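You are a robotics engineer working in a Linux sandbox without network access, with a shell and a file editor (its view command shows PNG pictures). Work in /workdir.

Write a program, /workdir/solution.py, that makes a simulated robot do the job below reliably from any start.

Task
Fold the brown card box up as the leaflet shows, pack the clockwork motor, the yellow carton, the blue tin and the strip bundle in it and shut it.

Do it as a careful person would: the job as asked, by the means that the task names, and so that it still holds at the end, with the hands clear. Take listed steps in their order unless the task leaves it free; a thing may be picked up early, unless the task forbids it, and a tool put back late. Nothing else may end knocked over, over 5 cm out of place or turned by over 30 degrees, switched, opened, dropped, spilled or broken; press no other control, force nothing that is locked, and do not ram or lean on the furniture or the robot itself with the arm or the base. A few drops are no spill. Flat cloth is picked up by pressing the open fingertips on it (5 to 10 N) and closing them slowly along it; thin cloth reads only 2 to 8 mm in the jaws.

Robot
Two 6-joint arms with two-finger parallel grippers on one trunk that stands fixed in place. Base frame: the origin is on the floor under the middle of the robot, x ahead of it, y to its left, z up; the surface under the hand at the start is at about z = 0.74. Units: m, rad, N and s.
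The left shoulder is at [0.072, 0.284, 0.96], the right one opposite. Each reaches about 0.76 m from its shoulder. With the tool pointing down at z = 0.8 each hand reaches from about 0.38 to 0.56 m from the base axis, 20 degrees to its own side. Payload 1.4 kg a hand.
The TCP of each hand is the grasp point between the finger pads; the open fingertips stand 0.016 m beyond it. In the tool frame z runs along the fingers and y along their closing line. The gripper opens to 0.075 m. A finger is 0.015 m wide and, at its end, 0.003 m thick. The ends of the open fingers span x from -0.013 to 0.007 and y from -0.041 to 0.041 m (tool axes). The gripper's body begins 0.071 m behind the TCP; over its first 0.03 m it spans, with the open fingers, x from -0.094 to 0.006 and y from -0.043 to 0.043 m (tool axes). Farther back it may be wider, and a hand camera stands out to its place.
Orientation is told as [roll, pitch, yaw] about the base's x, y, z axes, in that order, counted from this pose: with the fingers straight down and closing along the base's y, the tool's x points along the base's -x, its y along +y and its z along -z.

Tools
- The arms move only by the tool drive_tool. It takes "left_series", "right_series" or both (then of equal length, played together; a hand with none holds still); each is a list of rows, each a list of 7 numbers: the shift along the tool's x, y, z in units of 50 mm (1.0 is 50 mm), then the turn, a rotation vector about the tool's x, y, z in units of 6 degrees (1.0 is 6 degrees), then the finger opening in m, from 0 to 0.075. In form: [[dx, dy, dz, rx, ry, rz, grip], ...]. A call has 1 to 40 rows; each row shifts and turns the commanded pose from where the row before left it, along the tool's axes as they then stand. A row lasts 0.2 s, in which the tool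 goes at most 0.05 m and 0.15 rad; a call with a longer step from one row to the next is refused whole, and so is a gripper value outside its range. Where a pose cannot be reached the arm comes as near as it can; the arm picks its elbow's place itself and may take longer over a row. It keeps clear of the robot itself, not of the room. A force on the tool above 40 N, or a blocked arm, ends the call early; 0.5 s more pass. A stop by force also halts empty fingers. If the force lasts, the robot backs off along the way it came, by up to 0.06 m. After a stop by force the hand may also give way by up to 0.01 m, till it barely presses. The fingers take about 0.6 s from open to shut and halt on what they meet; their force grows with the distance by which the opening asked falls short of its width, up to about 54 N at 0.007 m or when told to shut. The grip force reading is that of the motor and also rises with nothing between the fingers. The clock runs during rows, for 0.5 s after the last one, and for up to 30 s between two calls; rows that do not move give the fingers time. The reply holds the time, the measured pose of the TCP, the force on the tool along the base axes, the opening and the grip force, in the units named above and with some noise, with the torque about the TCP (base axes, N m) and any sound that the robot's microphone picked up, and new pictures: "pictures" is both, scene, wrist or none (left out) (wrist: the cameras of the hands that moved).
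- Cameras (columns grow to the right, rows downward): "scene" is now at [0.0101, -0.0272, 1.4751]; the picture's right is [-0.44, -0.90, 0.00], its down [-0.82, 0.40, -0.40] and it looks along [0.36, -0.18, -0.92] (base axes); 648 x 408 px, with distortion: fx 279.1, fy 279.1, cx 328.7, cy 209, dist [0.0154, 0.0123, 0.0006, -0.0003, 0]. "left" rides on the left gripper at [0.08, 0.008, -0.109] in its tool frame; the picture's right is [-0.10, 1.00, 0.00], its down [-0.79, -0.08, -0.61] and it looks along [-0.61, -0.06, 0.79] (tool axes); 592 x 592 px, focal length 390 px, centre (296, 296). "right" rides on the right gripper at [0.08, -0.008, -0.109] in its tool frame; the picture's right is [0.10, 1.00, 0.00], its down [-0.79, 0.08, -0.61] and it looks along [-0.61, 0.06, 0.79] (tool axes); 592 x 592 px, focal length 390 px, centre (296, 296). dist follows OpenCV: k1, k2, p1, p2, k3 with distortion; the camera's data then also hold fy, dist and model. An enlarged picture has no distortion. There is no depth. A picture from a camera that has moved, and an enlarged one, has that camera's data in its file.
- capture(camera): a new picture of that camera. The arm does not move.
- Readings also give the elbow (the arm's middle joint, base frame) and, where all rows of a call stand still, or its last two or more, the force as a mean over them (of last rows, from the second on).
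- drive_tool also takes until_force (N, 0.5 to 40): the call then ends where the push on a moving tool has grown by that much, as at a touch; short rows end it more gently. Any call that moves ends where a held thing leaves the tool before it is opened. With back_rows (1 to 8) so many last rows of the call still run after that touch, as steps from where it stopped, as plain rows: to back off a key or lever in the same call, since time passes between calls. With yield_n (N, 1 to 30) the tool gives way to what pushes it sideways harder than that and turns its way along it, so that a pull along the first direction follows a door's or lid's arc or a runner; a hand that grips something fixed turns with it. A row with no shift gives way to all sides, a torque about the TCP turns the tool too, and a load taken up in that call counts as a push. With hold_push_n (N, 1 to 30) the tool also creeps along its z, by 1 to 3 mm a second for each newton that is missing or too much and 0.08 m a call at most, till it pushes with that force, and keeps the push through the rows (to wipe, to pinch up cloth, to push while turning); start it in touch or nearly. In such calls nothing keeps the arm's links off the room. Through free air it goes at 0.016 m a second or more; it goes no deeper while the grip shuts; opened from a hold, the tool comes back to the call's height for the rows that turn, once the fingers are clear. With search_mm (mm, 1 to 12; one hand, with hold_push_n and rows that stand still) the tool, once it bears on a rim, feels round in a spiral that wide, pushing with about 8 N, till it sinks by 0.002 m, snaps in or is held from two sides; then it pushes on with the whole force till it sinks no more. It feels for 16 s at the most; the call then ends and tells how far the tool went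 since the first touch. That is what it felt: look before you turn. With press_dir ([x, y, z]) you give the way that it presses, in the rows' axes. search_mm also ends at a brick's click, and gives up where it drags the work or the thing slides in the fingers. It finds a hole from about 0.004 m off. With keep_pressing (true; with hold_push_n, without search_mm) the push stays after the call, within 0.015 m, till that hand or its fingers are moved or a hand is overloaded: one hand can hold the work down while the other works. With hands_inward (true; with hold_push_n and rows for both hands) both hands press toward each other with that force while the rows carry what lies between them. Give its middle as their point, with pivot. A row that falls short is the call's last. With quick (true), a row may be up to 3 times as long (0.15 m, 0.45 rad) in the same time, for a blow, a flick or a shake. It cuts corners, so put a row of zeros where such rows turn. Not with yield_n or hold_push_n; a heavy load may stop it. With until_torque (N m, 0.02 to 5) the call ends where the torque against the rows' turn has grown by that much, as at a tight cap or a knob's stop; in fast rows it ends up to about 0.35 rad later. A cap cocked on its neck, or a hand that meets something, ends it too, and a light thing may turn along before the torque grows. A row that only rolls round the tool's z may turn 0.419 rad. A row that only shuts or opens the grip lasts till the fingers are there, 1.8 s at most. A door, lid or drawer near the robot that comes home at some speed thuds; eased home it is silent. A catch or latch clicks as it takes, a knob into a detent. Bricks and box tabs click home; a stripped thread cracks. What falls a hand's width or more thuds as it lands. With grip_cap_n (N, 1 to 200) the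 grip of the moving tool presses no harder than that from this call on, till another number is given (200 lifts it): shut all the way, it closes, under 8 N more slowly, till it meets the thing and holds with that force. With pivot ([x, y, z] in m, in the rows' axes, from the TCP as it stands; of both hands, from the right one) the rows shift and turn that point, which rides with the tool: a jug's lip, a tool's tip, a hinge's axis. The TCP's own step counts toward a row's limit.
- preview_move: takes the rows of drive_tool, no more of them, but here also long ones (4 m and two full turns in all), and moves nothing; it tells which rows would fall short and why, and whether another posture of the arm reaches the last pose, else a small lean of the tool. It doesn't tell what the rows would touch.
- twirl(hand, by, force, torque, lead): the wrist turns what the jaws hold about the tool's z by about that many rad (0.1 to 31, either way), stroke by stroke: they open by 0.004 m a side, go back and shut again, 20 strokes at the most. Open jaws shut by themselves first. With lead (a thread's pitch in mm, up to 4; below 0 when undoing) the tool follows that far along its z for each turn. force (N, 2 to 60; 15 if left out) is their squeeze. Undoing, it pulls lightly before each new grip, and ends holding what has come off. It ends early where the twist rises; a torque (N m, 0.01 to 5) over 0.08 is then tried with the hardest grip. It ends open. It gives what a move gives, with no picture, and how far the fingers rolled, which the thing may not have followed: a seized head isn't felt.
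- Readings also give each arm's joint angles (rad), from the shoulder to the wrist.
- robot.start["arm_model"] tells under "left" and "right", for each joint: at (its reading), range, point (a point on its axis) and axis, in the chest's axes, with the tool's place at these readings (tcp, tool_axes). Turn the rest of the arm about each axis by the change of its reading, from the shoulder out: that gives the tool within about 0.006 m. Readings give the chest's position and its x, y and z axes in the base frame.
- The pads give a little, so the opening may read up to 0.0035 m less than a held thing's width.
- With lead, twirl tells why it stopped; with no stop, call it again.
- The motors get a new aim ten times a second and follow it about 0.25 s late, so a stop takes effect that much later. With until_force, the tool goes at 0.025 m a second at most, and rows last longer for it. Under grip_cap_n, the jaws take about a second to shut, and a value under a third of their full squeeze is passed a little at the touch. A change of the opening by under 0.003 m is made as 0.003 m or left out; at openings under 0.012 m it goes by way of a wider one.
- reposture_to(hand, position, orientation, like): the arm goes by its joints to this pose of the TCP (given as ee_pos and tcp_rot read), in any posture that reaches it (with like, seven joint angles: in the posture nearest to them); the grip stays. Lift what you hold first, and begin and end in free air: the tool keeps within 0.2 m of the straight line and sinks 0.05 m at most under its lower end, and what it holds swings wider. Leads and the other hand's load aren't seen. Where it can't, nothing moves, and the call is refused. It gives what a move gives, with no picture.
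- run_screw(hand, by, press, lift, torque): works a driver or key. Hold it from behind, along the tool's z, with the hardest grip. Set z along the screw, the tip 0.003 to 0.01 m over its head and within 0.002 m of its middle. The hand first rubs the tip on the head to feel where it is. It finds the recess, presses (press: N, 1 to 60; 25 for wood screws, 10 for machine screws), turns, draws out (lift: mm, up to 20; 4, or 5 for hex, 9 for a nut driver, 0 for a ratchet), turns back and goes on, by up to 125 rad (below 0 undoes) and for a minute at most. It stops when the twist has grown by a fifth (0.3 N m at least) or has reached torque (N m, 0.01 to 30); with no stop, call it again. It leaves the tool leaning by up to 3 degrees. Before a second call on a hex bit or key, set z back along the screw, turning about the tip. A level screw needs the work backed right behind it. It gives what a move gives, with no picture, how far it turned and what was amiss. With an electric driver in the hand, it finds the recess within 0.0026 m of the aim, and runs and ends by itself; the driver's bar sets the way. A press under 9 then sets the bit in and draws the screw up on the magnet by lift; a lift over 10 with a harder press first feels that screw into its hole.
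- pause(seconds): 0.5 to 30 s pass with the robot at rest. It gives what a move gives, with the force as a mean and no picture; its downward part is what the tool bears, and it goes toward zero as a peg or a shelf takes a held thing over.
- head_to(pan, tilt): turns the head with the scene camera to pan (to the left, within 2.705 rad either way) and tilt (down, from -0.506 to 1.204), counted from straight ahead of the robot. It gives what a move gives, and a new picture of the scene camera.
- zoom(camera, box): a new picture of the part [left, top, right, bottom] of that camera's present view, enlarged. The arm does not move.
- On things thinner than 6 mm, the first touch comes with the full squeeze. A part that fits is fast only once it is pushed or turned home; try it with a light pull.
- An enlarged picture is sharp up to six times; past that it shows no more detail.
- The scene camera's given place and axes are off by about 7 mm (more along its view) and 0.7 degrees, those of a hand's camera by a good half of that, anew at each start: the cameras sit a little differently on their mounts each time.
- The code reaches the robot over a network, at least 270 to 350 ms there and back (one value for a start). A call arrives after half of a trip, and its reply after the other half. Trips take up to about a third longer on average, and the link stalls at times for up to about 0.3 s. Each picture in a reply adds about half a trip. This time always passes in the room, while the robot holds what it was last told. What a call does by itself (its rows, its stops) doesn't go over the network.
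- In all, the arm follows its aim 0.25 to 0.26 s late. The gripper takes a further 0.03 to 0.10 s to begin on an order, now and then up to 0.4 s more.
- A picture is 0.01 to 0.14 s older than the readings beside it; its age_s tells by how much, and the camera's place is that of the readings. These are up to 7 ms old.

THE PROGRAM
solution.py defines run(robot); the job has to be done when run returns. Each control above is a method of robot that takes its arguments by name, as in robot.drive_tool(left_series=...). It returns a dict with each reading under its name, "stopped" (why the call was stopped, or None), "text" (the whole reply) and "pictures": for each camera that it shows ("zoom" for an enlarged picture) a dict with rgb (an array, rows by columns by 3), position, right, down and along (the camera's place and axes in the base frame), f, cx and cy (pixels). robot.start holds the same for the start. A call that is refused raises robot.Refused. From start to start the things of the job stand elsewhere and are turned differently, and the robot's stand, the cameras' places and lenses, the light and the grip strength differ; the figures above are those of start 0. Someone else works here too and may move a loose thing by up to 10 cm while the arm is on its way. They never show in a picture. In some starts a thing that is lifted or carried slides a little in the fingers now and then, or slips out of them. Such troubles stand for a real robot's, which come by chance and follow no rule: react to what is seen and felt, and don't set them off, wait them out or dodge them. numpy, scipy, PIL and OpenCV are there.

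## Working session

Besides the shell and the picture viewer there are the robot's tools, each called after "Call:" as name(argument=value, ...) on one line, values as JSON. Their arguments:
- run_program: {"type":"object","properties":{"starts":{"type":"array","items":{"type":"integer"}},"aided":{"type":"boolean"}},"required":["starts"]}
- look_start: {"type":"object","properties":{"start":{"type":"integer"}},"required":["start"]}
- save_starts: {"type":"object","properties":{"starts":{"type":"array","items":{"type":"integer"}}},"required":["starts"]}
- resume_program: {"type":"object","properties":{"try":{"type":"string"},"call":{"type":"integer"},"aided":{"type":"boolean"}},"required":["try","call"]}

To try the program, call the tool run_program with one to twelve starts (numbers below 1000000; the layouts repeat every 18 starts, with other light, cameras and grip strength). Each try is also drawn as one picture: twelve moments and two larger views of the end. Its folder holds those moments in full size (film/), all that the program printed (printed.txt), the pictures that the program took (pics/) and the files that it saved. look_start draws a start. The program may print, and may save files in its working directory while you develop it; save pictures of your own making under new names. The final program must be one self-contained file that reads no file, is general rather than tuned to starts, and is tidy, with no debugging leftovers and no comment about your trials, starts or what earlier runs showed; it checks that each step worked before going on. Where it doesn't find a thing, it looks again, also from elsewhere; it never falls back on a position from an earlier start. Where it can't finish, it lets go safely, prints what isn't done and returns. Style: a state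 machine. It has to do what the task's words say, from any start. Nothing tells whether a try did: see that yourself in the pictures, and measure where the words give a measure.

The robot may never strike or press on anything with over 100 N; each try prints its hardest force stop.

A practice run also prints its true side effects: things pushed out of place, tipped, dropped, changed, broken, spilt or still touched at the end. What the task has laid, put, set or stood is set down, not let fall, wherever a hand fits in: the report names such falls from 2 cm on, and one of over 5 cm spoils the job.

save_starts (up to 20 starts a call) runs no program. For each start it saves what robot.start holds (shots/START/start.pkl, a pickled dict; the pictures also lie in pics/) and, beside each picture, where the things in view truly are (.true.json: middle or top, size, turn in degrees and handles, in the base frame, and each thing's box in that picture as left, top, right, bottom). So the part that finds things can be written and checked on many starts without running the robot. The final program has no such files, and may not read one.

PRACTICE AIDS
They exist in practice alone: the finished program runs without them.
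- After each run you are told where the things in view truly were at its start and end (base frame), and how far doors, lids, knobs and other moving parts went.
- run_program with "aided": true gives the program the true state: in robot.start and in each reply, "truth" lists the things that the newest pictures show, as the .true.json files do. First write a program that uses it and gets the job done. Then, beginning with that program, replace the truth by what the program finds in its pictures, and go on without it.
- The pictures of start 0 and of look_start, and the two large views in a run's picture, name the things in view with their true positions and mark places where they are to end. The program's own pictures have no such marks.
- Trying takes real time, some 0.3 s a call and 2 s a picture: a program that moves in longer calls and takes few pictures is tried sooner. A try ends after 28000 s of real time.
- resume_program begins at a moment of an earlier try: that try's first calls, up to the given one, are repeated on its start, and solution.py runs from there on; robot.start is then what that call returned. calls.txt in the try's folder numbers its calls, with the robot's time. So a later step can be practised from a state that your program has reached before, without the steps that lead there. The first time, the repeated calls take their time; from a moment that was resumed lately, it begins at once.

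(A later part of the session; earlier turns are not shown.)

```bash
cd /workdir && sed -n 316,590p prog/7_steps.py
```

```text
        (c, s), (along, rise) = cos_sin(tilt), cos_sin(tilt + fold)
        point = (-91.5 + 183 * c + up * along, 20, 1.5 + 183 * s + up * rise)
        return finger(box, 'right', point, lean, 90 - tilt - fold, 90, grip, force)

    def tip_up(lean, slope):
        low, drag, scoop, first = -8 if overhangs else -2.5, partial(lift, lean), partial(lift, lean - 3), min(slope, 7)
        return [Stroke(rim(lean, 156, 80, first), rim(lean, 156, 10, first)),
                Stroke(rim(lean, 156, 0, first), lands=not overhangs),
                Stroke(*[rim(lean, x, low, first, force) for x, force in ((156, FREE), (141, FREE), (145, (-6, 0, -1)))], pace=0.006, skims=True),
                Stroke(*[drag(tilt, 8, 0, min(11, 7 + tilt / 6)) for tilt in (4, 9, 15, 22, 30, 36)], pace=0.015),
                Stroke(*[drag(tilt, 8, 0, 4, False) for tilt in (30, 20)], rim(lean, 150, 60, slope), rim(lean, 157, 30, slope), pace=0.022),
                Stroke(*[rim(lean, x, low + 1.5, slope, (-push, 0, 0)) for x, push in ((156, 0), (141, 0), (143, 4))], pace=0.01, skims=True),
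                Stroke(*[scoop(*k) for k in ((8, 15, 5, 4), (15, 22, 8, 4), (22, 32, 14, 3), (27, 41, 22, 2), (33, 48, 29, 1), (42, 48, 32, 0),
                                             (55, 35, 32, 0))], pace=0.015),
                Stroke(scoop(55, 35, 32, 0, grip=0.0), rest=2, grips=True)]

    def fold(lean):
        at = partial(grasp, lean)
        return [Stroke(*[at(*k, force=(0, 0, -2)) for k in ((25, 45), (8, 75), (0, 100), (0, 120), (0, 129))], pace=0.025, rest=5),
                Stroke(at(0, 110), at(0, 80), at(0, 80, 0.03), at(0, 80, 0.03, 80), pace=0.025)]

    def hold(y, *stance):
        return finger(box, 'left', (-120, y, CARD), *stance, force=(0, 0, -15))

    crease = box.at(-91.5, 0, 0)
    tipped = (card_points(box) - crease) @ turn(box.R @ Y, -52).T + crease
    way, stance = arrange(rig, 'right', tip_up, ((28, 35, 22, 42), (11, 9, 7, 5, 3)), hold,
                          ((0, -20, 20), STANCES[0], (10, 0, 20, 30), STANCES[2]), tipped[tipped[:, 2] > TABLE + 0.05], 0.006)
    hold_down(rig, 'left', hold(*stance))
    rig.move({'left': [hold(*stance).but(force=box.R @ [2, 0, -15])]})
    perform(rig, 'right', tip_up(*way))
    lean, = choose(lambda lean: room(rig, 'right', key_goals(fold(lean))), (25, 35, 45))
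    rig.move({'left': [above(hold(*stance), 0.005), above(hold(*stance), 0.07).but(shift=box.R @ [0, -0.07, 0])],
              'right': [grasp(way[0], 50, 6), grasp(lean, 42, 15)]})
    park(rig, 'left')
    play(rig, 'right', fold(lean))
    rig.box = box.folded({'near': 68, 'far': 26})
    park(rig, 'right')


def side_push(box, side, y, turns, angle, force=0.0, gap=0.0):
    return against(box.folded({side: angle}), side, (134 if side == 'near' else -134, y), attitude(box, 'left', *turns), force, gap)


def crease_side(rig, side):
    """Presses a side far past upright and keeps it there, so that it springs back to upright."""
    place_blank(rig, 25)
    box, start = rig.box, rig.box.angles[side]

    def strokes(y, lean, pitch, yaw):
        push = partial(side_push, box, side, y, (lean, pitch, yaw))

        def shove(angle, gap=0):
            (c, s), (along, sideways), (ahead, up) = cos_sin(angle), cos_sin(pitch + 7), cos_sin(min(90 - angle, 20))
            point = (-94.5 - 55.3 * c - 1.5 * s - 14 * sideways - gap, y, max(1.5 + 55.3 * s - 1.5 * c - 14 * along, 3))
            force = min(5.5, 0.2 * (angle - start)) * np.array([ahead, 0, up]) / (ahead * s + up * c)
            return finger(box, 'left', point, lean, pitch, yaw, force=force)

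        if side == 'far' and start < 55:
            first, rise = shove(start, 10), [shove(angle) for angle in np.linspace(start, 90, 7)] + [push(120, 5)]
        else:
            first, rise = push(start - 8, gap=10), [push(angle, (angle - start) / 20) for angle in np.linspace(start, 130, 4)]
        return [Stroke(above(first, 0.07), first), Stroke(*rise, pace=0.015),
                Stroke(push(135, 4), push(142, 10), push(152, 15), pace=0.012, rest=20),
                Stroke(push(135, 3), push(110), push(80, gap=10), above(push(80, gap=10), 0.06), pace=0.025)]

    pitches = (5, 10, 15, 20, 25) if side == 'far' else (5, 0, -5, 15)
    ears = {side + ' front ear': -18, side + ' back ear': -18}
    work_on_base(rig, strokes, ((-25, -40), (30, 20, 40), pitches, (90, 105, 75)), {side: 140}, ears | {side: 87}, brace=-3 * (side == 'far'))


def right_side(rig, side):
    """Brings a side upright again that the folding of its ear has pushed outward."""
    box = rig.box

    def strokes(y, *turns):
        push = partial(side_push, box, side, y, turns)
        return [Stroke(above(push(72, gap=10), 0.06), push(72, gap=10)), Stroke(push(82), push(97, 3), pace=0.012, rest=3),
                Stroke(push(85, gap=10), above(push(85, gap=10), 0.06), pace=0.025)]

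    work_on_base(rig, strokes, ((-25, -40), (30, 20, 40), (15, 25, 5, -5), (90, 105, 75)), {side: 87})


def ear_strokes(box, hand, ear, spot, start, *turns, end=152):
    """Pushes an ear round, low down so that its side stays upright, and keeps it far past square."""
    def push(angle, force=None, gap=0):
        force = np.clip(0.08 * (angle - start), 0, 1.5) if force is None else force
        return against(box.folded({ear: min(angle, end)}), ear, spot, attitude(box, hand, *turns), force, gap)

    return [Stroke(above(push(start, gap=14), 0.08), push(start, gap=14)),
            Stroke(*map(push, np.linspace(start, end, 10)), pace=0.015, rest=20, within=0.035, skims=True),
            Stroke(push(120, 0.5), push(95, 0), push(78, 0, 6), above(push(78, 0, 6), 0.08), pace=0.025)]


def nudge_strokes(box, hand, side, start, lean, pitch, z, press):
    """With open jaws, the pad of the hind finger nudges an ear over the edge of the flat wall beside it."""
    s, end, wide = 1 if side == 'near' else -1, -SIDE[hand], np.clip(0.033 - 0.001 * start, 0.045, OPEN)

    def at(x, y, z, push=0.0, press=0.0, grip=0.045):
        return finger(box, hand, (s * x, end * y, z), lean, s * pitch, 90, grip, (-s * push, 0, -press), -s * X)

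    return [Stroke(at(82, 122, 90, grip=wide), at(82, 122, z + 9, grip=wide)),
            Stroke(*[at(x, 122, z, push, press) for x, push in ((82, 0), (60, 2.5), (40, 3.5))], pace=0.012),
            Stroke(at(8, 110, z + 5, 2), pace=0.012, rest=4), Stroke(at(45, 124, z + 9), at(45, 124, 85))]


def fold_front_ear(rig, side):
    box, ear = rig.box, side + ' front ear'
    start = box.angles[ear]

    def near(*turns):
        over = nudge_strokes(box, 'left', side, start, 35, 5, 13, 0) * int(start < 25)
        return over + ear_strokes(box, 'left', ear, (102, -127), max(10, start - 15), *turns)

    if side == 'near':
        work_on_base(rig, near, ((35, 42, 28), (15, 8, 25, 0), (90, 110)), {ear: 85})
    else:
        far = partial(ear_strokes, box, 'left', ear, (-102, -127), -25 if start < 15 else start - 15)
        work_on_base(rig, far, ((45, 38, 52), (10, 20, 0), (30, 10, 50)), {ear: 85})


def raise_front_wall(rig):
    """Eases the front edge off the table, drags it up till its creases give, scoops it, and stands the wall up."""
    place_blank(rig, 45)
    box = rig.box

    def strokes(pitch):
        def at(y, z, lean, grip, force=FREE):
            return lengthwise(box, 'left', y, z, lean, pitch, grip, force)

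        def rim(y, z, lean=8, force=FREE):
            return lengthwise(box, 'left', y, z, lean, pitch - 15, 0.04, force)

        def drag(angle, lean, push, bears=True):
            c, s = cos_sin(angle)
            force = push * np.array([0, c, -s]) + bears * min(2.5, 0.15 * angle + 0.3) * np.array([0, s, c])
            return rim(-81.5 - 115 * c, 115 * s, lean, force)

        def chain(front, top, grip=0.0, push=0, depth=28):
            _, y, z = box.local(box.folded({'front': front, 'top': top, 'inner': 0}).on('inner', (0, -197 + depth, CARD / 2)))
            c, s = cos_sin(front)
            return at(y, z, 90 - front - top, grip, (0, push * s, push * c))

        catch = Stroke(rim(-207, -2), rim(-191, -2.5), rim(-195, -2.5, force=(0, 6, -1)), pace=0.006, skims=True)
        return [Stroke(rim(-207, 90), rim(-207, 10)), Stroke(rim(-207, 0), lands=True), catch,
                Stroke(drag(4, 8, 6), drag(12, 8, 6), drag(4, 8, 2), rim(-205, 12), rim(-208, 6), pace=0.008), catch,
                Stroke(*[drag(angle, 8 - angle / 5, min(9, 7 + angle / 8)) for angle in (4, 9, 15, 22, 32)], pace=0.01, rest=2),
                Stroke(drag(20, 4, 4, False), drag(10, 4, 1, False), rim(-210, 20), at(-215, 20, 45, 0.05), at(-210, 4.5, 45, 0.05), pace=0.025),
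                Stroke(at(-192, 4.5, 45, 0.05), at(-180, 8, 48, 0.05), at(-168, 16, 48, 0.05), chain(0, 45, 0.05), chain(0, 45),
                       pace=0.01, rest=2, grips=True),
                Stroke(*[chain(front, top, 0, push) for front, top, push in ((15, 40, 4), (35, 35, 4), (60, 30, 3), (80, 25, 2), (87, 25, 2))],
                       pace=0.015),
                Stroke(chain(70, 25), chain(55, 25, 0.04), chain(55, 25, 0.04, depth=-25), pace=0.015)]

    work_on_base(rig, strokes, ((15, 25, 35),), {'front': 90, 'top': 25}, {'front': 46, 'top': 18, 'inner': 0})


def fold_inner_wall(rig):
    """Rolls the inner wall over the ears, pinches it flat low down where that takes least force, and draws its tabs into the slots."""
    box, arm = rig.box, rig.arms['left']
    rolled = 180 if box.angles['front'] > 80 else box.angles['top'] + box.angles['inner']
    _, out, up = box.local(box.on('inner', (0, -197 if rolled < 55 else -180, 0)))

    def at(pitch, y, z, lean, grip, force=FREE):
        return lengthwise(box, 'left', y, z, lean, pitch, grip, force, Y)

    def roll(pitch):
        path = ((55, -120, 90, 20, 0.06, (0, 1, 0)), (55, -85, 95, 15, 0.06, (0, 2, 0)), (55, -58, 86, 10, 0.06, (0, 2, -1)),
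                (75, -44, 70, 5, 0.06, (0, 0, -3)), (100, -42, 56, 5, 0.06, (0, -1, -4)), (180, -43, 42, 0, 0.06, (0, -2, -5)),
                (180, -48, 30, 0, 0.055, (0, -3, -5)), (999, -56, 14, 0, 0.04, (0, 0, -8 * (rolled < 180))))
        start = ((out - 25, up + 40, 25), (out - 15, up - 14, 25)) if rolled < 55 else [(-50 if rolled == 180 else out, max(up, 60) + z, 5)
                                                                                          for z in (50, 10)]
        return [Stroke(*[at(pitch, *k, 0.06) for k in start]),
                *[Stroke(at(pitch, *k), pace=0.012, rest=1, within=0.024) for most, *k in path if rolled < most]]

    def pinch(pitch, push):
        steps = ((-62, 5, 0, 0.028, (0, 0, -push)), (-66, 4, 0, 0.021, (0, 0, -0.7 * push)), (-70, 4, 0, 0.015, (0, 0, -2)), (-76, 4, 0, 0.0))
        return [Stroke(at(pitch, *k), pace=0.012, rest=3) for k in steps]

    def inner_finger(pitch, y, z, force=FREE):
        return at(pitch, y, z, -8, 0.04, force)

    folded = {crease: 90 for crease in ('front', 'top', 'inner', 'near', 'far', 'near front ear', 'far front ear')}
    with base_held(rig, lambda pitch: roll(pitch) + [Stroke(inner_finger(pitch, -62, 14))], ((15, 25, 35),), folded) as (pitch,):
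        perform(rig, 'left', roll(pitch))
        for push in (10, 16, 22):
            play(rig, 'left', pinch(pitch, push))
            if arm.opening < 0.0115:
                break
        else:
            raise Failed('the inner wall does not go flat')
        hold, draw = rig.arms['right'].goal, partial(inner_finger, pitch)
        rig.move({'left': [at(pitch, -67, 6, 0, 0.022), draw(-62, 15), draw(-72, 13)]}, pace=0.015)
        for down in (0, 16):
            rig.move({'left': [draw(-73, 12, (0, -17, -down))], 'right': [hold.but(force=box.R @ [0, 11, -14])]}, pace=0.012, rest=2)
        rig.move({'left': [draw(-70, 12), draw(-62, 15), draw(-62, 100)], 'right': [hold]}, pace=0.02)


def press_tabs(rig):
    """Presses on the top of the wall till its tabs are home; it bears down only once the fingers sit squarely on it."""
    def press(pitch, yaw, z, force=0):
        return finger(rig.box, 'left', (0, -75, z), 0, pitch, yaw, force=(0, 0, -force))

    way = choose(lambda *way: room(rig, 'left', [press(*way, 110), press(*way, 58, 28)]), (0, 10, 20), (90, 70, 110))
    press, late = partial(press, *way), np.zeros(3)
    perform(rig, 'left', [Stroke(press(110), press(72))])
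    check_unmoved(rig)
    for _ in range(3):
        late += (press(58).p - rig.arms['left'].p) * (X + Y)
        rig.move({'left': [press(*k).but(shift=late) for k in ((68,), (58, 6))]}, pace=0.012, rest=1)
        _, aside, sunk = (press(58).p - rig.arms['left'].p) @ rig.box.R * 1000
        if -2.5 < aside < 5 and sunk < 8:
            break
    else:
        raise Failed('the fingers do not come to sit on the wall')
    rig.move({'left': [press(58, 28).but(shift=late)]}, pace=0.01, rest=4)
    rig.move({'left': [press(60), press(85)]})
    park(rig, 'left')
    if rig.clicks == 0:
        raise Failed('the tabs have not clicked into their slots', 'fold the inner wall')


def fold_back_ear(rig, side):
    """The front finger keeps the back wall flat while the hind one nudges the ear over it; then the ear is pushed round."""
    ear = side + ' back ear'
    start = rig.box.angles[ear]

    def strokes(box, slant, *turns):
        over = nudge_strokes(box, 'right', side, start, slant, -11, CARD, 3.5) * int(start < 25)
        return over + ear_strokes(box, 'right', ear, (106 if side == 'near' else -106, 125), max(5, start - 15), *turns)

    work_on_tray(rig, strokes, ((36, 28, 44), (36, 28, 44), (10, 20, 0), (90, 120, 60, 30, 0)), {ear: 92})


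def tuck_ear_in(rig, side):
    """Pushes a back ear in again that has come out, so that the back wall will not jam on it."""
    ear = side + ' back ear'
    strokes = partial(ear_strokes, rig.box, 'right', ear, (125 if side == 'near' else -125, 125), rig.box.angles[ear] - 8, end=104)
    way = choose(lambda *way: room(rig, 'right', key_goals(strokes(*way)), handled=raised_card(rig.box)), (15, 25, 5), *STANCES[1:])
    perform(rig, 'right', strokes(*way))
    rig.box = rig.box.folded({ear: 92})
    park(rig, 'right')


def on_flap(box, slant, back, lid, flap, grip=0.0, depth=18, push=0.0):
    c, s = cos_sin(back + lid)
    return clamp(box.folded({'back': back, 'lid': lid, 'flap': flap}), 'flap', (0, 336 - depth), 1, slant, grip, (0, push * c, push * s))


def raise_back_wall(rig):
    """Drags the lid's end up till the creases give, scoops it, and creases the back wall and the lid by it."""
    def strokes(box, pitch):
        def at(y, z, lean):
            return lengthwise(box, 'right', y, z, lean, pitch, 0.066)

        def rim(y, z, force=FREE):
            return lengthwise(box, 'right', y, z, 8, pitch - 15, 0.04, force)

        def drag(angle, push, bears=True):
            c, s = cos_sin(angle)
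            return rim(81.5 + 252 * c, 252 * s, push * np.array([0, -c, -s]) + bears * min(1.5, 0.1 * angle + 0.3) * np.array([0, -s, c]))

        chain = partial(on_flap, box, -pitch, depth=28)
        return [Stroke(rim(346, 90), rim(346, 10)), Stroke(rim(346, 0), lands=True),
                Stroke(rim(346, -2), rim(330, -2.5), rim(334, -2.5, (0, -4, -1)), pace=0.006, skims=True),
                Stroke(*[drag(angle, min(7, 5 + angle / 10)) for angle in (4, 9, 15, 22, 30, 38)], pace=0.012, rest=4),
                Stroke(drag(25, 3, False), drag(15, 1, False), rim(358, 70), at(358, 70, 45), at(350, 7, 45), pace=0.025),
                Stroke(at(332, 7, 45), at(320, 12, 48), at(308, 25, 50), at(290, 70, 52), chain(25, 12, 0, 0.05), chain(25, 12, 0),
                       pace=0.015, rest=2, grips=True),
                Stroke(chain(40, 8, 0, push=2), chain(55, 4, 0, push=3), chain(70, 0, 0, push=3), chain(88, -4, -12, push=2), pace=0.02, rest=15),
                Stroke(chain(65, 20, 0), chain(45, 45, 0), chain(25, 65, 0), pace=0.02, rest=15),
                Stroke(chain(32, 45, 0), chain(32, 32, 0, 0.05), chain(32, 32, 0, 0.05, depth=-25), pace=0.025)]

    work_on_tray(rig, strokes, ((15, 25, 35),), {'back': 28, 'lid': 27})
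```

```bash
cd /workdir && cat prog/8_run.py prog/5_arm.py
```

```text
# ---------------------------------------------------------------- the state machine

State = namedtuple('State', 'reached act then')
MOST_TRIES = 5


def folded_to(crease, least, *groups):
    """A check that a crease stands at this angle or more. It asks a little less after each completed try."""
    return lambda rig, tries: look(rig, *groups)[crease] >= least - 4 * max(tries - 1, 0)


def done_once(rig, tries):
    if rig.box is not None:
        look(rig)
    return tries > 0


def inner_wall_is_down(rig, tries):
    angles = look(rig, FRONT_RANGES, {'inner': INNER_RANGE})
    return tries > 0 and angles['front'] > 80


def is_packed(name, rig, tries):
    """A thing is packed when it lies in the tray and out of the way of wings and flap."""
    look(rig, LID_RANGES)
    thing = find_thing(rig, name)
    return in_tray(rig, thing) and tray_room(rig.box.local(thing.on('base', rim_of(name)))) > -4 * max(tries, 1)


def lid_is_down(rig, tries):
    angles = look(rig, LID_RANGES)
    return angles['back'] > 80 and angles['back'] + angles['lid'] > 167


def lid_is_home(rig, tries):
    if not lid_is_down(rig, tries):
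        raise Failed('the lid has sprung open', 'shut the lid')
    return tries > 0


def wing_is_up(wing, rig, tries):
    return folded_to(wing, 87, LID_RANGES, {wing: WING_RANGE})(rig, tries) and tries > 0


def make_states():
    sides = ({'near': (0, 89)}, {'far': (0, 89)})
    steps = [('survey', done_once, survey),
             ('raise the near side', folded_to('near', 45, *sides), raise_near_side)]
    for side in ('far', 'near'):
        ears = [{f'{side} {end} ear': EAR_RANGE} for end in ('front', 'back')]
        steps += [(f'crease the {side} side', folded_to(side, 79, *ears, *sides), partial(crease_side, side=side))]
    for side in ('near', 'far'):
        ear = side + ' front ear'
        steps += [('fold the ' + ear, folded_to(ear, 79, {side: SIDE_RANGE, ear: EAR_RANGE}), partial(fold_front_ear, side=side))]
    steps += [(f'right the {side} side', done_once, partial(right_side, side=side)) for side in ('far', 'near')]
    steps += [('raise the front wall', folded_to('front', 30, {'front': (0, 92), 'top': (0, 60)}), raise_front_wall),
              ('fold the inner wall', inner_wall_is_down, fold_inner_wall), ('press the tabs home', done_once, press_tabs)]
    for side in ('near', 'far'):
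        ear = side + ' back ear'
        steps += [('fold the ' + ear, folded_to(ear, 80, {ear: EAR_RANGE}), partial(fold_back_ear, side=side))]
    steps += [('raise the back wall', folded_to('lid', 14, LID_RANGES), raise_back_wall)]
    for side in ('near', 'far'):
        wing = side + ' wing'
        steps += [('fold the ' + wing, partial(wing_is_up, wing), partial(fold_wing, side=side))]
    steps += [('fold the flap', folded_to('flap', 55, LID_RANGES, {'flap': FLAP_RANGE}), fold_flap),
              ('place the tray', done_once, place_tray)]
    steps += [('pack the ' + name, partial(is_packed, name), partial(pack, name=name)) for name in SIZES]
    for side in ('near', 'far'):
        ear = side + ' back ear'
        steps += [('tuck in the ' + ear, folded_to(ear, 83, {ear: (50, 102)}), partial(tuck_ear_in, side=side))]
    steps += [('shut the lid', lid_is_down, shut_lid), ('press the lid home', lid_is_home, press_lid)]
    following = [step[0] for step in steps[1:]] + [None]
    return {name: State(reached, act, then) for (name, reached, act), then in zip(steps, following)}


STATES = make_states()


def work(rig, name):
    """Each state looks whether its aim is reached: if so the next one follows, if not it acts and looks again."""
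    names, begun, completed = list(STATES), Counter(), Counter()
    while name is not None:
        state = STATES[name]
        try:
            if state.reached(rig, completed[name]):
                name = state.then
            elif begun[name] >= MOST_TRIES:
                break
            else:
                state.act(rig)
                begun[name] += 1
                completed[name] += 1
        except (Failed, rig.robot.Refused) as trouble:
            print(f'{name}: {trouble}')
            let_go(rig)
            begun[name] += 1
            if begun[name] > MOST_TRIES:
                break
            if getattr(trouble, 'redo', None):
                for earlier in names[names.index(trouble.redo):names.index(name) + 1]:
                    completed[earlier] = 0
                name = trouble.redo
    if name is None:
        print('The box is folded, packed and shut.')
    else:
        print('Not done: ' + ', '.join(names[names.index(name):]) + '.')


def run(robot):
    work(Rig(robot), 'survey')
# ---------------------------------------------------------------- arms

OPEN = 0.075
FREE = (0, 0, 0)


class Failed(Exception):
    """A step did not work out; it may name an earlier state that has to be done again."""

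    def __init__(self, why, redo=None):
        super().__init__(why)
        self.redo = redo


class Goal:
    """A true fingertip pose, the opening, and the force with which the hand is to push there."""

    def __init__(self, p, R, grip=0.0, force=FREE):
        self.p, self.R, self.grip, self.force = np.array(p, float), R, grip, np.array(force, float)

    def but(self, shift=(0, 0, 0), **changes):
        return Goal(**(dict(p=self.p + shift, R=self.R, grip=self.grip, force=self.force) | changes))

    def toward(self, other, t):
        return Goal(self.p + t * (other.p - self.p), matrix(t * rotvec(other.R @ self.R.T)) @ self.R,
                    self.grip + t * (other.grip - self.grip), self.force + t * (other.force - self.force))


def above(goal, height, **changes):
    return goal.but(shift=(0, 0, height), force=FREE, **changes)


def with_approach(*goals):
    return [*goals, *[above(goal, 0.09) for goal in goals]]


class Arm:
    """Turns true poses into commands, and readings into true poses, with the arm's measured faults."""

    def __init__(self, hand, reply):
        self.hand = hand
        self.offset = np.zeros(6)
        self.mount = np.zeros(6)
        self.bias = np.zeros(3)
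        self.rebase(reply)

    def reading(self, reply):
        R = Rot.from_euler('xyz', reply[self.hand + '_tcp_rot']).as_matrix() @ DOWN
        return np.array(reply[self.hand + '_ee_pos']) + TIP * R[:, 2], R

    def rebase(self, reply):
        self.command = self.reading(reply)
        self.update(reply)
        self.goal = Goal(self.p, self.R, self.opening * (self.opening > 0.012))

    def update(self, reply):
        self.q = ik(self.hand, *self.reading(reply))[0]
        self.opening = reply[self.hand + '_opening']
        torque = STIFFNESS * (ik(self.hand, *self.command)[0] - self.q)
        self.sag = FLEX * (holding_torque(self.hand, self.q) + torque)
        self.p, self.R = fk(self.hand, self.q + self.offset - self.sag)[:2]
        self.p -= self.bias
        self.force = np.linalg.lstsq(jacobian(self.hand, self.q)[:3].T / [[4], [4], [4], [1], [1], [1]], torque / [4, 4, 4, 1, 1, 1], rcond=None)[0]

    def joints_for(self, goal):
        q = ik(self.hand, goal.p + self.bias, goal.R)[0]
        torque = jacobian(self.hand, q)[:3].T @ goal.force
        return q - self.offset + FLEX * (holding_torque(self.hand, q) + torque) + torque / STIFFNESS

    def command_for(self, goal):
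        """Where a joint would pass its end, the fingertips keep their place and the hand gives up some of its attitude."""
        q = self.joints_for(goal)
        within = np.clip(q, Q_LOW + 0.005, Q_HIGH - 0.005)
        if (q != within).any() and np.abs(q - within).max() < 0.35:
            q = self.joints_for(goal.but(R=fk(self.hand, within)[1] @ fk(self.hand, q)[1].T @ goal.R))
            q = np.clip(q, Q_LOW + 0.005, Q_HIGH - 0.005)
        return fk(self.hand, q)[:2]

    def row(self, goal):
        (p0, R0), (p1, R1) = self.command, self.command_for(goal)
        self.command, self.goal = (p1, R1), goal
        shift = R0.T @ (p1 - TIP * R1[:, 2] - p0 + TIP * R0[:, 2])
        return [*map(float, shift / 0.05), *map(float, rotvec(R0.T @ R1) / np.radians(6)), float(np.clip(goal.grip, 0, OPEN))]

    def camera_change(self, view, q, sag, offset, mount):
        """Shift and turn from where a hand camera is read to be to where it truly is."""
        (p0, R0), (p1, R1) = fk(self.hand, q)[:2], fk(self.hand, q + offset - sag)[:2]
        position = p1 + base_shift(self.hand, offset) + R1 @ (mount[:3] + matrix(mount[3:]) @ R0.T @ (view.position - p0))
        return np.r_[position - view.position, rotvec(R1 @ matrix(mount[3:]) @ R0.T)]

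    def true_view(self, view):
        return view.moved(self.camera_change(view, self.q, self.sag, self.offset, self.mount))


class Rig:
    """Both arms, the cameras, and what is known of the room."""

    def __init__(self, robot):
        self.robot = robot
        self.reply = robot.start
        self.arms = {hand: Arm(hand, robot.start) for hand in HANDS}
        self.gain = {camera: white_balance(camera, picture) for camera, picture in robot.start['pictures'].items()}
        self.scene = View(robot.start['pictures']['scene'], self.gain['scene'])
        self.scene_change = np.zeros(6)
        self.edge, self.wall = table_extent(self.scene)
        self.wall = max(self.wall, 0.36)
        self.box = self.leaflet = None
        self.things = {}
        self.clicks = self.misfit = 0

    def rows_needed(self, hand, a, b, pace, spin):
        (p0, R0), (p1, R1) = self.arms[hand].command_for(a), self.arms[hand].command_for(b)
        return max(np.linalg.norm(p1 - p0) / pace, np.linalg.norm(rotvec(R0.T @ R1)) / spin)

    def plan(self, tracks, pace, spin):
        now = {hand: self.arms[hand].goal for hand in tracks}
        rows = {hand: [] for hand in tracks}
        for k in range(max(map(len, tracks.values()))):
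            then = {hand: track[min(k, len(track) - 1)] for hand, track in tracks.items()}
            count = int(max(self.rows_needed(hand, now[hand], then[hand], pace, spin) for hand in tracks)) + 1
            for hand in tracks:
                rows[hand] += [now[hand].toward(then[hand], (i + 1) / count) for i in range(count)]
            now = then
        return rows

    def move(self, tracks, pace=0.035, spin=0.11, rest=0, carrying=False, **options):
        """Plays each hand's list of goals in step with the other's; pace and spin are per row, rest is in rows."""
        rows = {hand: goals + goals[-1:] * rest for hand, goals in self.plan(tracks, pace, spin).items()}
        holds, restarts = {hand: [arm.goal] for hand, arm in self.arms.items()}, 0
        while any(rows.values()):
            stop = self.drive({hand: goals[:40] for hand, goals in rows.items()}, options)
            if stop is None:
                rows = {hand: goals[40:] for hand, goals in rows.items()}
                continue
            row = re.search(r'row (\d+)', stop)
            restarts += 1
            if carrying or 'left the tool' not in stop or row is None or restarts > 4:
                raise Failed('a move was cut short: ' + stop)
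            rows = self.plan(holds | {hand: goals[int(row[1]) - 1:] for hand, goals in rows.items()}, pace, spin)

    def drive(self, rows, options):
        """One call of the arms' tool. Tells why it was cut short, if it was: the hands then aim at where they are."""
        before = {hand: (arm.command, arm.goal) for hand, arm in self.arms.items()}
        series = {hand + '_series': [self.arms[hand].row(goal) for goal in goals] for hand, goals in rows.items()}
        try:
            self.reply = self.robot.drive_tool(**series, **options)
        except self.robot.Refused as refusal:
            for hand, arm in self.arms.items():
                arm.command, arm.goal = before[hand]
            raise Failed(f'a move was refused: {refusal}') from refusal
        self.clicks += sum(line.count('click') for line in self.reply['text'].splitlines() if line.startswith('heard'))
        stop, short = self.reply['stopped'], [hand for hand in rows if f'{hand} hand out of reach' in self.reply['text']]
        for hand, arm in self.arms.items():
            (arm.rebase if stop or hand in short else arm.update)(self.reply)
        return stop or ('out of reach' if short else None)

    def settle(self, hand):
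        """Gives a free arm its command as a whole pose, which clears what stops and long sums of steps have left in it."""
        arm = self.arms[hand]
        p, R = arm.command
        try:
            self.reply = self.robot.reposture_to(hand=hand, position=list(map(float, p - TIP * R[:, 2])),
                                                 orientation=list(map(float, Rot.from_matrix(R @ DOWN).as_euler('xyz'))),
                                                 like=list(self.reply[hand + '_joint angles']))
        except self.robot.Refused:
            arm.rebase(self.reply)
        arm.update(self.reply)

    def touch_down(self, hand, goal):
        """Lowers the fingertips on to the surface that their goal lies on, and learns how far their height is off."""
        arm = self.arms[hand]
        for depth in (-0.002, 0.002, 0.006):
            self.move({hand: [goal.but(shift=-depth * Z, force=-1.5 * Z)]}, pace=0.012, rest=1)
            if arm.force[2] < -8:
                break
        error = np.clip(arm.p[2] - goal.p[2], -0.006, 0.009)
        arm.bias[2] += error
        arm.goal = arm.goal.but(shift=-error * Z)
        arm.update(self.reply)

    def ease_off(self, hand):
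        """Raises fingertips that bear so hard on the table that they stick to it."""
        arm = self.arms[hand]
        for _ in range(4):
            if arm.force[2] > -6.5:
                break
            arm.bias[2] += 0.001
            self.move({hand: [arm.goal]}, rest=1)

    def hand_view(self, hand):
        return View(self.robot.capture(camera=hand)['pictures'][hand], self.gain[hand])

    def aim_head(self, pan, tilt):
        self.scene = View(self.robot.head_to(pan=pan, tilt=tilt)['pictures']['scene'], self.gain['scene'])
        self.scene_change = np.zeros(6)

    def wide_view(self):
        return View(self.robot.capture(camera='scene')['pictures']['scene'], self.gain['scene']).moved(self.scene_change)

    def close_view(self, points, margin=8):
        """The head camera's enlarged picture round some points."""
        pixels = self.scene.moved(self.scene_change).project(np.asarray(points))
        low, high = np.maximum(pixels.min(0) - margin, 0), np.minimum(pixels.max(0) + margin, self.scene.size)
        picture = self.robot.zoom(camera='scene', box=[int(v) for v in (*low, *high)])['pictures']['zoom']
        return View(picture, self.gain['scene']).moved(self.scene_change)

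    def hidden(self, view):
        """Where the arms and the robot's plate stand in a picture of the head camera."""
        plate = np.array([(x, y, 0.89) for x in (0.05, 0.162) for y in (-0.42, 0.42)])
        mask = silhouette(view, plate, 0, view.rgb.shape[:2])
        for arm in self.arms.values():
            middles, radii = beads(capsules(arm.hand, arm.q + arm.offset, arm.opening), 12)
            sizes = (radii + 0.015) * view.focal[0] / np.maximum((middles - view.position) @ view.axes[2], 0.05)
            for pixel, size in zip(np.clip(view.project(middles), -1e4, 1e4), sizes):
                cv2.circle(mask, (int(pixel[0]), int(pixel[1])), int(size), 1, -1)
        return mask > 0


def calibrate(rig, box, shots):
    """Fits the blank's place and the faults of arms and cameras to the places found for the cameras."""
    spread = np.r_[1, 1, 9, np.repeat([0.005, 0.008], 3), np.tile(np.repeat([0.008, 0.04, 0.004, 0.006], 3), 2)]

    def faults(x, hand):
        own = x[9 + 12 * HANDS.index(hand):]
        return own[:6] - 0.01 * np.eye(6)[1], own[6:12]

    def misfit(x):
        centre, spin = box.origin + [x[0], x[1], 0], rot(Z, x[2])
        parts = [x / spread]
        for hand, view, q, sag, found, weight in shots:
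            change = x[3:9] if hand is None else rig.arms[hand].camera_change(view, q, sag, *faults(x, hand))
            position = box.origin + spin.T @ (view.position + change[:3] - centre)
            parts.append(weight @ np.r_[position - view.position - found[:3], rotvec(spin.T @ matrix(change[3:]) @ matrix(found[3:]).T)])
        return np.concatenate(parts)

    x = np.zeros(33)
    for loss in ('linear', 'soft_l1', 'cauchy'):
        x = least_squares(misfit, x, loss=loss, f_scale=2.0, x_scale=0.005, max_nfev=12).x
    rig.scene_change = x[3:9]
    for hand, arm in rig.arms.items():
        arm.offset, arm.mount = faults(x, hand)
        arm.bias = -base_shift(hand, arm.offset)
        arm.goal = Goal(*fk(hand, ik(hand, *arm.command)[0] + arm.offset - arm.sag)[:2], arm.goal.grip).but(shift=-arm.bias)
        arm.update(rig.reply)
    return Box(*(box.pose + (x[0], x[1], np.degrees(x[2]))))


def shot(rig, hand, view, box):
    """One picture's evidence for calibrate, or None if the blank's outline is not found in it."""
    if hand is None:
        found, play = locate_camera(view, box, (20, 8, 4, 3), np.repeat([0.01, 0.015], 3)), 1e-8 * np.eye(6)
        q = sag = None
    else:
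        found = locate_camera(view, box, (45, 25, 12, 6, 3, 3), np.repeat([0.012, 0.06], 3))
        q, sag = rig.arms[hand].q, rig.arms[hand].sag
        _, _, places, axes = fk(hand, q)
        lever = np.vstack([np.cross(axes, view.position - places).T, axes.T])
        play = lever @ lever.T * 0.0025 ** 2 + 1e-7 * np.eye(6)
    if found is None:
        return None
    spread = np.linalg.inv(found[1] + np.eye(6)) + play
    return hand, view, q, sag, found[0], np.linalg.cholesky(np.linalg.inv(spread)).T
```

```bash
cd /workdir && cat prog/6_plan.py prog/4_fit.py
```

```text
# ---------------------------------------------------------------- poses

AHEAD = Box(0, 0, 180)
BLADE = np.array([(6 - t * (13 + 0.75 * h), s * (3 + 0.123 * h), -h) for h in range(0, 80, 5) for t in np.linspace(0, 1, 5) for s in (1, -1)])


def cos_sin(degrees):
    return np.cos(np.radians(degrees)), np.sin(np.radians(degrees))


def other_hand(hand):
    return HANDS[1 - HANDS.index(hand)]


def attitude(box, hand, lean, pitch, yaw):
    """Tool axes: the hand leans to its own side, pitches away from the robot, and has its camera toward the robot at yaw 0."""
    return box.tool(-SIDE[hand] * yaw, SIDE[hand] * lean, pitch)


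def fingertip(box, point, R, grip=0.0, force=FREE, pad=None):
    """A goal in the box's axes for the shut fingertips, or for the tip of the finger on the side that pad points to."""
    p = box.at(*point) - 0.005 * np.clip(-5 * R[2, 0], -1, 1) * R[:, 0]
    if pad is not None:
        p -= np.sign(R[:, 1] @ box.R @ pad) * grip / 2 * R[:, 1]
    return Goal(p, R, grip, box.R @ np.array(force, float))


def finger(box, hand, point, lean, pitch, yaw, grip=0.0, force=FREE, pad=None):
    return fingertip(box, point, attitude(box, hand, lean, pitch, yaw), grip, force, pad)


def lengthwise(box, hand, y, z, lean, pitch, grip, force=FREE, pad=None):
    """A goal on the blank's middle line with the jaws closing along it; pad is the outer finger unless it is given."""
    R = turn(box.R @ X, SIDE[hand] * lean) @ box.tool(0, 0, pitch)
    return fingertip(box, (0, y, z), R, grip, force, -SIDE[hand] * Y if pad is None else pad)


def first_touch(box, name, spot, R):
    """Where the shut fingers, with their tips at a spot of the flat blank, reach deepest into a panel's outer face (mm)."""
    M, shift = box.frame(name)
    local = np.vstack([(box.on(name, (*spot, 0)) + BLADE @ R.T / 1000 - shift) @ M * 1000, (*spot, 0)])
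    local = local[inside(PANELS[name][3], local)]
    return local[local[:, 2].argmax()]


def against(box, name, spot, R, force=0.0, gap=0.0):
    """A goal for the shut fingers to lie against a panel's outer face."""
    inward = box.frame(name)[0][:, 2]
    return Goal(box.on(name, (*spot, -first_touch(box, name, spot, R)[2] - gap)), R, 0.0, inward * force)


def clamp(box, name, spot, facing, slant, grip=0.0, force=FREE):
    """A goal for the jaws on both faces of a panel, reaching in from the lid's end of the blank."""
    R = box.frame(name)[0] @ turn(Z, slant) @ np.column_stack([facing * X, facing * Z, -Y])
    return Goal(box.on(name, (*spot, CARD / 2)) + 0.003 * R[:, 0], R, grip, box.R @ np.array(force, float))


# ---------------------------------------------------------------- planning


def panel_points(name, step=14.0):
    corners = np.array(PANELS[name][3], float)
    grid = np.stack(np.meshgrid(*[np.arange(a + 3, b, step) for a, b in zip(corners.min(0), corners.max(0))]), -1).reshape(-1, 2)
    points = np.vstack([grid[inside(corners, grid)], EDGES[name][0][::2], corners])
    return np.c_[points, np.full(len(points), CARD / 2)]


POINTS = {name: panel_points(name) for name in PANELS}
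NOTHING = np.empty((0, 3))


def card_points(box):
    return np.vstack([box.on(name, POINTS[name]) for name in PANELS])


def raised_card(*boxes):
    points = np.vstack([card_points(box) for box in boxes])
    return points[points[:, 2] > TABLE + 0.015]


def thing_points(things):
    """Points on the tops of the things."""
    return np.vstack([NOTHING] + [thing.on('base', rim_of(name) * (k, k, 1)) for name, thing in things.items() for k in (1, 0.5)])


def leaflet_distance(rig, points):
    if rig.leaflet is None:
        return np.ones(len(points))
    beyond, along, height = rig.leaflet.local(points).T / 1000
    return np.max([0.24 * height - beyond, np.abs(along) - LEAFLET, height - 0.32], 0)


def links(rig, hand, goals):
    """Capsules of an arm at its goals, both where it is told to go and where it comes to lie."""
    postures = [(rig.arms[hand].joints_for(goal), goal.grip) for goal in goals]
    postures += [(ik(hand, goal.p, goal.R)[0], goal.grip) for goal in goals if goal.force.any()]
    return np.vstack([capsules(hand, *posture) for posture in postures])


def room(rig, hand, goals, other=None, avoid=NOTHING, handled=NOTHING, load=0.0):
    """The least room (m) that an arm has at these goals: to its joints' ends, the robot, the room and the other arm's links.

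    The whole arm, and a load of the given radius, keeps off the points to avoid; only the fingers may meet handled ones."""
    arm = rig.arms[hand]
    trees = [cKDTree(points) for points in (avoid, handled)]
    least = np.inf
    for goal in goals:
        told, (lies, play) = arm.joints_for(goal), ik(hand, goal.p, goal.R)
        least = min(least, 0.15 * min(play, (told - Q_LOW).min(), (Q_HIGH - told).min(), told[2] - FORE_BEND - 0.15))
        if least < -0.02:
            return least
        told, lies = capsules(hand, told, goal.grip), capsules(hand, lies, goal.grip)
        (body, radii), (fingers, widths) = beads(lies[2:-4]), beads(lies[-4:], 9)
        whole, sizes = np.vstack([body, fingers, goal.p]), np.r_[radii, widths, load]
        least = min(least, body_clearance(told), body_clearance(lies), (body[:, 2] - radii).min() - TABLE - 0.005,
                    rig.wall + 0.02 - (body[:, 1] + radii).max(), (leaflet_distance(rig, whole) - sizes).min(),
                    (trees[0].query(whole, distance_upper_bound=0.09)[0] - sizes).min(),
                    (trees[1].query(body, distance_upper_bound=0.09)[0] - radii).min())
        if other is not None:
            least = min(least, clearance(np.vstack([told, lies]), other) - 0.01)
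    return least


def choose(room_of, *ranges, enough=0.02):
    """Settings, one from each range, that leave enough room or else the most; a range lists its values by preference."""
    picks = (0,) * len(ranges)
    known = {}

    def merit(picks):
        if picks not in known:
            known[picks] = min(room_of(*[values[k] for values, k in zip(ranges, picks)]), enough) - 0.0006 * sum(picks)
        return known[picks]

    while merit(picks) < enough - 0.001:
        best = max([picks[:i] + (k,) + picks[i + 1:] for i, values in enumerate(ranges) for k in range(len(values))], key=merit)
        if merit(best) <= merit(picks) < enough / 5:
            best = max(map(tuple, np.random.default_rng(len(known)).integers(list(map(len, ranges)), size=(40, len(ranges)))), key=merit)
        if merit(best) <= merit(picks):
            break
        picks = best
    return [values[k] for values, k in zip(ranges, picks)]


def travel(rig, hand, goal, load=0.0, **options):
    """Takes a hand through free air to a goal, on an arch over what is in the way."""
    start = rig.arms[hand].goal
    q0, q1 = ik(hand, start.p, start.R)[0], ik(hand, goal.p, goal.R)[0]
    other = links(rig, other_hand(hand), [rig.arms[other_hand(hand)].goal])
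    card = NOTHING if rig.box is None else raised_card(rig.box)

    def way(up, ahead, aside):
        goals = []
        for t in np.linspace(0, 1, 11)[1:]:
            p, R = fk(hand, q0 + t * (q1 - q0))[:2]
            grip = start.grip + t * (goal.grip - start.grip)
            goals.append(Goal(p + np.sin(np.pi * t) ** 0.7 * np.array([ahead, aside, up]) * (t < 1), R, grip))
        return goals

    def space(*arch):
        goals = way(*arch)[:-1]
        return min(room(rig, hand, goals, other, card, load=load), min(g.p[2] for g in goals) - TABLE - 0.025 - load)

    rig.move({hand: way(*choose(space, (0, 0.03, 0.06, 0.1, 0.14), (0, 0.04, -0.04, 0.08, -0.08), (0, 0.05, -0.05)))},
             pace=0.045, spin=0.14, carrying=load > 0, **options)


def lag(rig, hand):
    """How far, on the level, a hand has come to rest short of its goal."""
    return (rig.arms[hand].goal.p - rig.arms[hand].p) * (X + Y)


def check_arrival(rig, hand, within=0.016):
    if np.linalg.norm(rig.arms[hand].goal.p - rig.arms[hand].p) > within:
        raise Failed('the hand was held up on its way')


def park(rig, hand):
    """Takes a hand out of the head camera's view of the table."""
    arm = rig.arms[hand]
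    place = (0.33, min(rig.wall - 0.13, 0.36) if hand == 'left' else -0.44, 1.03)
    for _ in range(2):
        if np.linalg.norm(arm.goal.p - place) < 0.01:
            return
        travel(rig, hand, Goal(place, attitude(AHEAD, hand, 0, 15, 0), arm.goal.grip))
        rig.settle(hand)


def let_go(rig):
    """Frees both hands from whatever they hold or press on, and parks them."""
    def here(hand):
        arm = rig.arms[hand]
        return Goal(arm.p, arm.R, min(arm.opening + 0.02, OPEN) if arm.opening > 0.001 else 0.0)

    def withdraw(hand):
        start = rig.arms[hand].goal

        def clear(back, up, ahead):
            return start.but(shift=up * Z + ahead * X - back * start.R[:, 2], force=FREE)

        if start.p[2] < TABLE + 0.25:
            other = links(rig, other_hand(hand), [rig.arms[other_hand(hand)].goal])
            way = choose(lambda *way: room(rig, hand, [clear(*way)], other), (0.06, 0.03, 0), (0.02, 0.05, 0.08), (0, 0.02), enough=0.005)
            rig.move({hand: [clear(*way)]}, pace=0.02)
        park(rig, hand)

    def relax():
        rig.move({hand: [here(hand)] for hand in HANDS}, pace=0.02, rest=1, grip_cap_n=200)

    waiting = [relax] + [partial(withdraw, hand) for hand in HANDS]
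    for _ in range(3):
        for move in list(waiting):
            try:
                move()
                waiting.remove(move)
            except Failed as trouble:
                print(f'letting go: {trouble}')


class Stroke:
    """Goals that a hand runs through in one go. It may have to end within some way of its goal, with card in the jaws,
    on the table or skimming it."""

    def __init__(self, *goals, pace=0.035, rest=0, within=np.inf, grips=False, lands=False, skims=False):
        self.goals, self.pace, self.rest = list(goals), pace, rest
        self.within, self.grips, self.lands, self.skims = within, grips, lands, skims


def key_goals(strokes):
    return strokes[0].goals[:1] + [goal for stroke in strokes for goal in stroke.goals[::-2]]


def play(rig, hand, strokes):
    for stroke in strokes:
        if stroke.lands:
            rig.touch_down(hand, *stroke.goals)
        else:
            rig.move({hand: stroke.goals}, pace=stroke.pace, rest=stroke.rest)
        if stroke.skims:
            rig.ease_off(hand)
        check_arrival(rig, hand, stroke.within)
        if stroke.grips and not 0.0008 < rig.arms[hand].opening < 0.012:
            raise Failed('the jaws did not get the card')


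def perform(rig, hand, strokes):
    """Goes to the strokes' start and plays them; the first stroke leads through free air."""
    travel(rig, hand, strokes[0].goals[0])
    check_arrival(rig, hand, 0.022)
    play(rig, hand, strokes[:1])
    check_arrival(rig, hand)
    play(rig, hand, strokes[1:])


def arrange(rig, hand, strokes, ways, hold, stances, card, enough=0.012):
    """Settings for one hand's strokes and for the other hand's hold that keep them clear of each other and of the room."""
    helper, things = other_hand(hand), thing_points(rig.things) - 0.01 * Z
    avoid, other = np.vstack([things, card]), None
    for _ in range(2):
        way = choose(lambda *way: room(rig, hand, key_goals(strokes(*way)), other, things), *ways, enough=enough)
        busy = links(rig, hand, key_goals(strokes(*way)))
        stance = choose(lambda *stance: min(room(rig, helper, [hold(*stance)], busy, avoid),
                                            room(rig, helper, [above(hold(*stance), 0.09)]) + 0.015), *stances)
        other = links(rig, helper, [hold(*stance)])
        if clearance(busy, other) > 0.012:
            break
    return way, stance


# ---------------------------------------------------------------- measuring the box

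SLABS = {name: np.array([(x, y, z) for x, y in panel[3] if y > -199 for z in (0, CARD)]) for name, panel in PANELS.items()}
FLUTES = {name: (np.c_[points, np.full(len(points), CARD / 2)][abs(normals[:, 0]) > 0.5], normals[abs(normals[:, 0]) > 0.5] @ np.eye(2, 3))
          for name, (points, normals) in EDGES.items()}


def shape_of(angles):
    """The panels' corners, and points and normals of the cut edges that show their flutes, in the box's axes (m)."""
    box = Box(0, 0, 0, angles)
    corners, points, normals = [], [], []
    for name in PANELS:
        R, shift = box.frame(name)
        corners.append(SLABS[name] @ R.T / 1000 + shift)
        points.append(FLUTES[name][0] @ R.T / 1000 + shift)
        normals.append(FLUTES[name][1] @ R.T)
    return np.vstack(corners), np.cumsum([len(c) for c in corners])[:-1], np.vstack(points), np.vstack(normals)


def fluting(rgb, card, scale):
    """How strongly the brightness ripples in all directions near card: it does on a cut edge, but not on a crease or a shadow."""
    down, right = np.gradient(scale * np.log(cv2.GaussianBlur(rgb.sum(-1), (0, 0), 0.6 * scale) + 30))
    a, b, c = (cv2.GaussianBlur(product, (0, 0), 1.5 * scale) for product in (down * down, down * right, right * right))
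    ripple = np.sqrt(np.maximum((a + c) / 2 - np.hypot((a - c) / 2, b), 0))
    near = cv2.dilate(card.astype(np.uint8), np.ones((int(2 * scale) * 2 + 3,) * 2, np.uint8))
    grain = np.median(ripple[card]) if card.any() else 0
    return (np.clip(4 * ripple - 6 * grain, 0, 0.3) * near).astype(np.float32)


class Sight:
    """What one picture says about the box: where card is, where it is not, and where cut edges are."""

    def __init__(self, view, hidden, leaflet):
        self.view = view
        self.scale = view.focal[0] / np.linalg.norm(view.position - [0.4, 0, TABLE]) / 1000
        rgb = cv2.GaussianBlur(view.rgb, (0, 0), 0.7)
        closed = cv2.morphologyEx(rgb, cv2.MORPH_CLOSE, np.ones((int(2.5 * self.scale) * 2 + 3,) * 2, np.uint8))
        dark = (1 - rgb.sum(-1) / (closed.sum(-1) + 1)) * is_card(closed)
        table = is_table(rgb)
        self.fill = np.where(is_card(rgb) | (dark > 0.3) & ~table, 1.0, np.where(table, -1.0, np.where(hidden, 0.0, -0.4))).astype(np.float32)
        paper = silhouette(view, leaflet.on('base', [(z / 4, y, z) for y in (-195, 195) for z in (4, 330)]), 0, table.shape) > 0
        self.fill[paper] = np.minimum(self.fill[paper], 0)
        self.cut = cv2.GaussianBlur(fluting(view.rgb, is_card(rgb), self.scale) * ~paper, (0, 0), 0.8 * self.scale)

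    def covered(self, shape, pose):
        pixels = self.view.project(shape[0] @ turn(Z, pose[2]).T + [*pose[:2], 0])
        mask = np.zeros(self.fill.shape, np.uint8)
        for corners in np.split(np.clip(np.round((pixels - 0.5) * 16), -1e5, 1e5).astype(np.int32), shape[1]):
            cv2.fillConvexPoly(mask, cv2.convexHull(corners), 1, shift=4)
        return mask

    def score(self, shape, pose):
        """How well a box of this shape at this pose explains the picture, in square mm."""
        R = turn(Z, pose[2])
        points = shape[2] @ R.T + [*pose[:2], 0]
        towards = self.view.position - points
        facing = np.clip(3 * (towards * (shape[3] @ R.T)).sum(1) / np.linalg.norm(towards, axis=1), 0, 1)
        at = (self.view.project(points) - 0.5).astype(np.float32)[None]
        edges = cv2.remap(self.cut, at[..., 0], at[..., 1], cv2.INTER_LINEAR)[0] @ facing
        return float(np.vdot(self.fill, self.covered(shape, pose).astype(np.float32))) / self.scale ** 2 + 80 * edges

    def misfit(self, box):
        """The share of the box's outline that lies on table, or that has card just outside it."""
        mask = self.covered(shape_of(box.angles), box.pose)
        near, far = (np.ones((int(k * self.scale) * 2 + 1,) * 2, np.uint8) for k in (4, 10))
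        inner, outer = cv2.erode(mask, near) > cv2.erode(mask, far), cv2.dilate(mask, far) > cv2.dilate(mask, near)
        return ((self.fill[inner] == -1).sum() + (self.fill[outer] == 1).sum()) / (np.abs(self.fill[inner]) == 1).sum().clip(1)

    def search(self, box, reach=0.12, spin=32):
        """The best pose on a wide grid round the one given."""
        shape, steps = shape_of(box.angles), np.arange(-reach, reach + 0.001, 0.015)
        poses = [box.pose + (dx, dy, da) for dx in steps for dy in steps for da in range(-spin, spin + 1, 8)]
        return Box(*max(poses, key=lambda pose: self.score(shape, pose)), box.angles)

    def fit(self, box, groups):
        """Settles the box's pose and some of its angles. A group gives the ranges of creases that are tried together."""
        names = [name for group in groups for name in group]
        low, high = np.array([(-9, 9), (-9, 9), (-999, 999)] + [span for group in groups for span in group.values()]).T
        first = np.r_[box.pose, [box.angles[name] for name in names]]
        units = np.r_[0.001, 0.001, 0.3, np.ones(len(names))]
        known = {}

        def as_box(values):
            return Box(*values[:3], box.angles | dict(zip(names, values[3:])))

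        def merit(values):
            key = tuple(values[3:])
            if key not in known:
                known[key] = shape_of(as_box(values).angles)
            return self.score(known[key], values[:3]) - 0.25 * np.abs((values - first) / units).sum()

        def climb(values, axes, steps):
            best = merit(values)
            for step in steps:
                while True:
                    start = values
                    for way in np.diag(units * step)[axes]:
                        for other in np.clip([values + way, values - way], low, high):
                            if (score := merit(other)) > best:
                                best, values = score, other
                    if values is start:
                        break
                    while (score := merit(other := np.clip(2 * values - start, low, high))) > best:
                        best, start, values = score, values, other
            return values

        def scan(values, group):
            axes = [3 + names.index(name) for name in group]
            step = 2 * len(axes)
            spans = [np.arange(low[k] + (values[k] - low[k]) % step, high[k] + 0.1, step) for k in axes]
            grid = np.stack(np.meshgrid(*spans), -1).reshape(-1, len(axes))
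            tries = np.tile(values, (len(grid) + 1, 1))
            tries[1:, axes] = grid
            return max(tries, key=merit)

        values = climb(first, slice(None), (4,))
        for steps in ((4, 2), (2, 1, 0.5)):
            for group in groups:
                values = scan(values, group)
            values = climb(values, slice(None), steps)
        return as_box(values)
```

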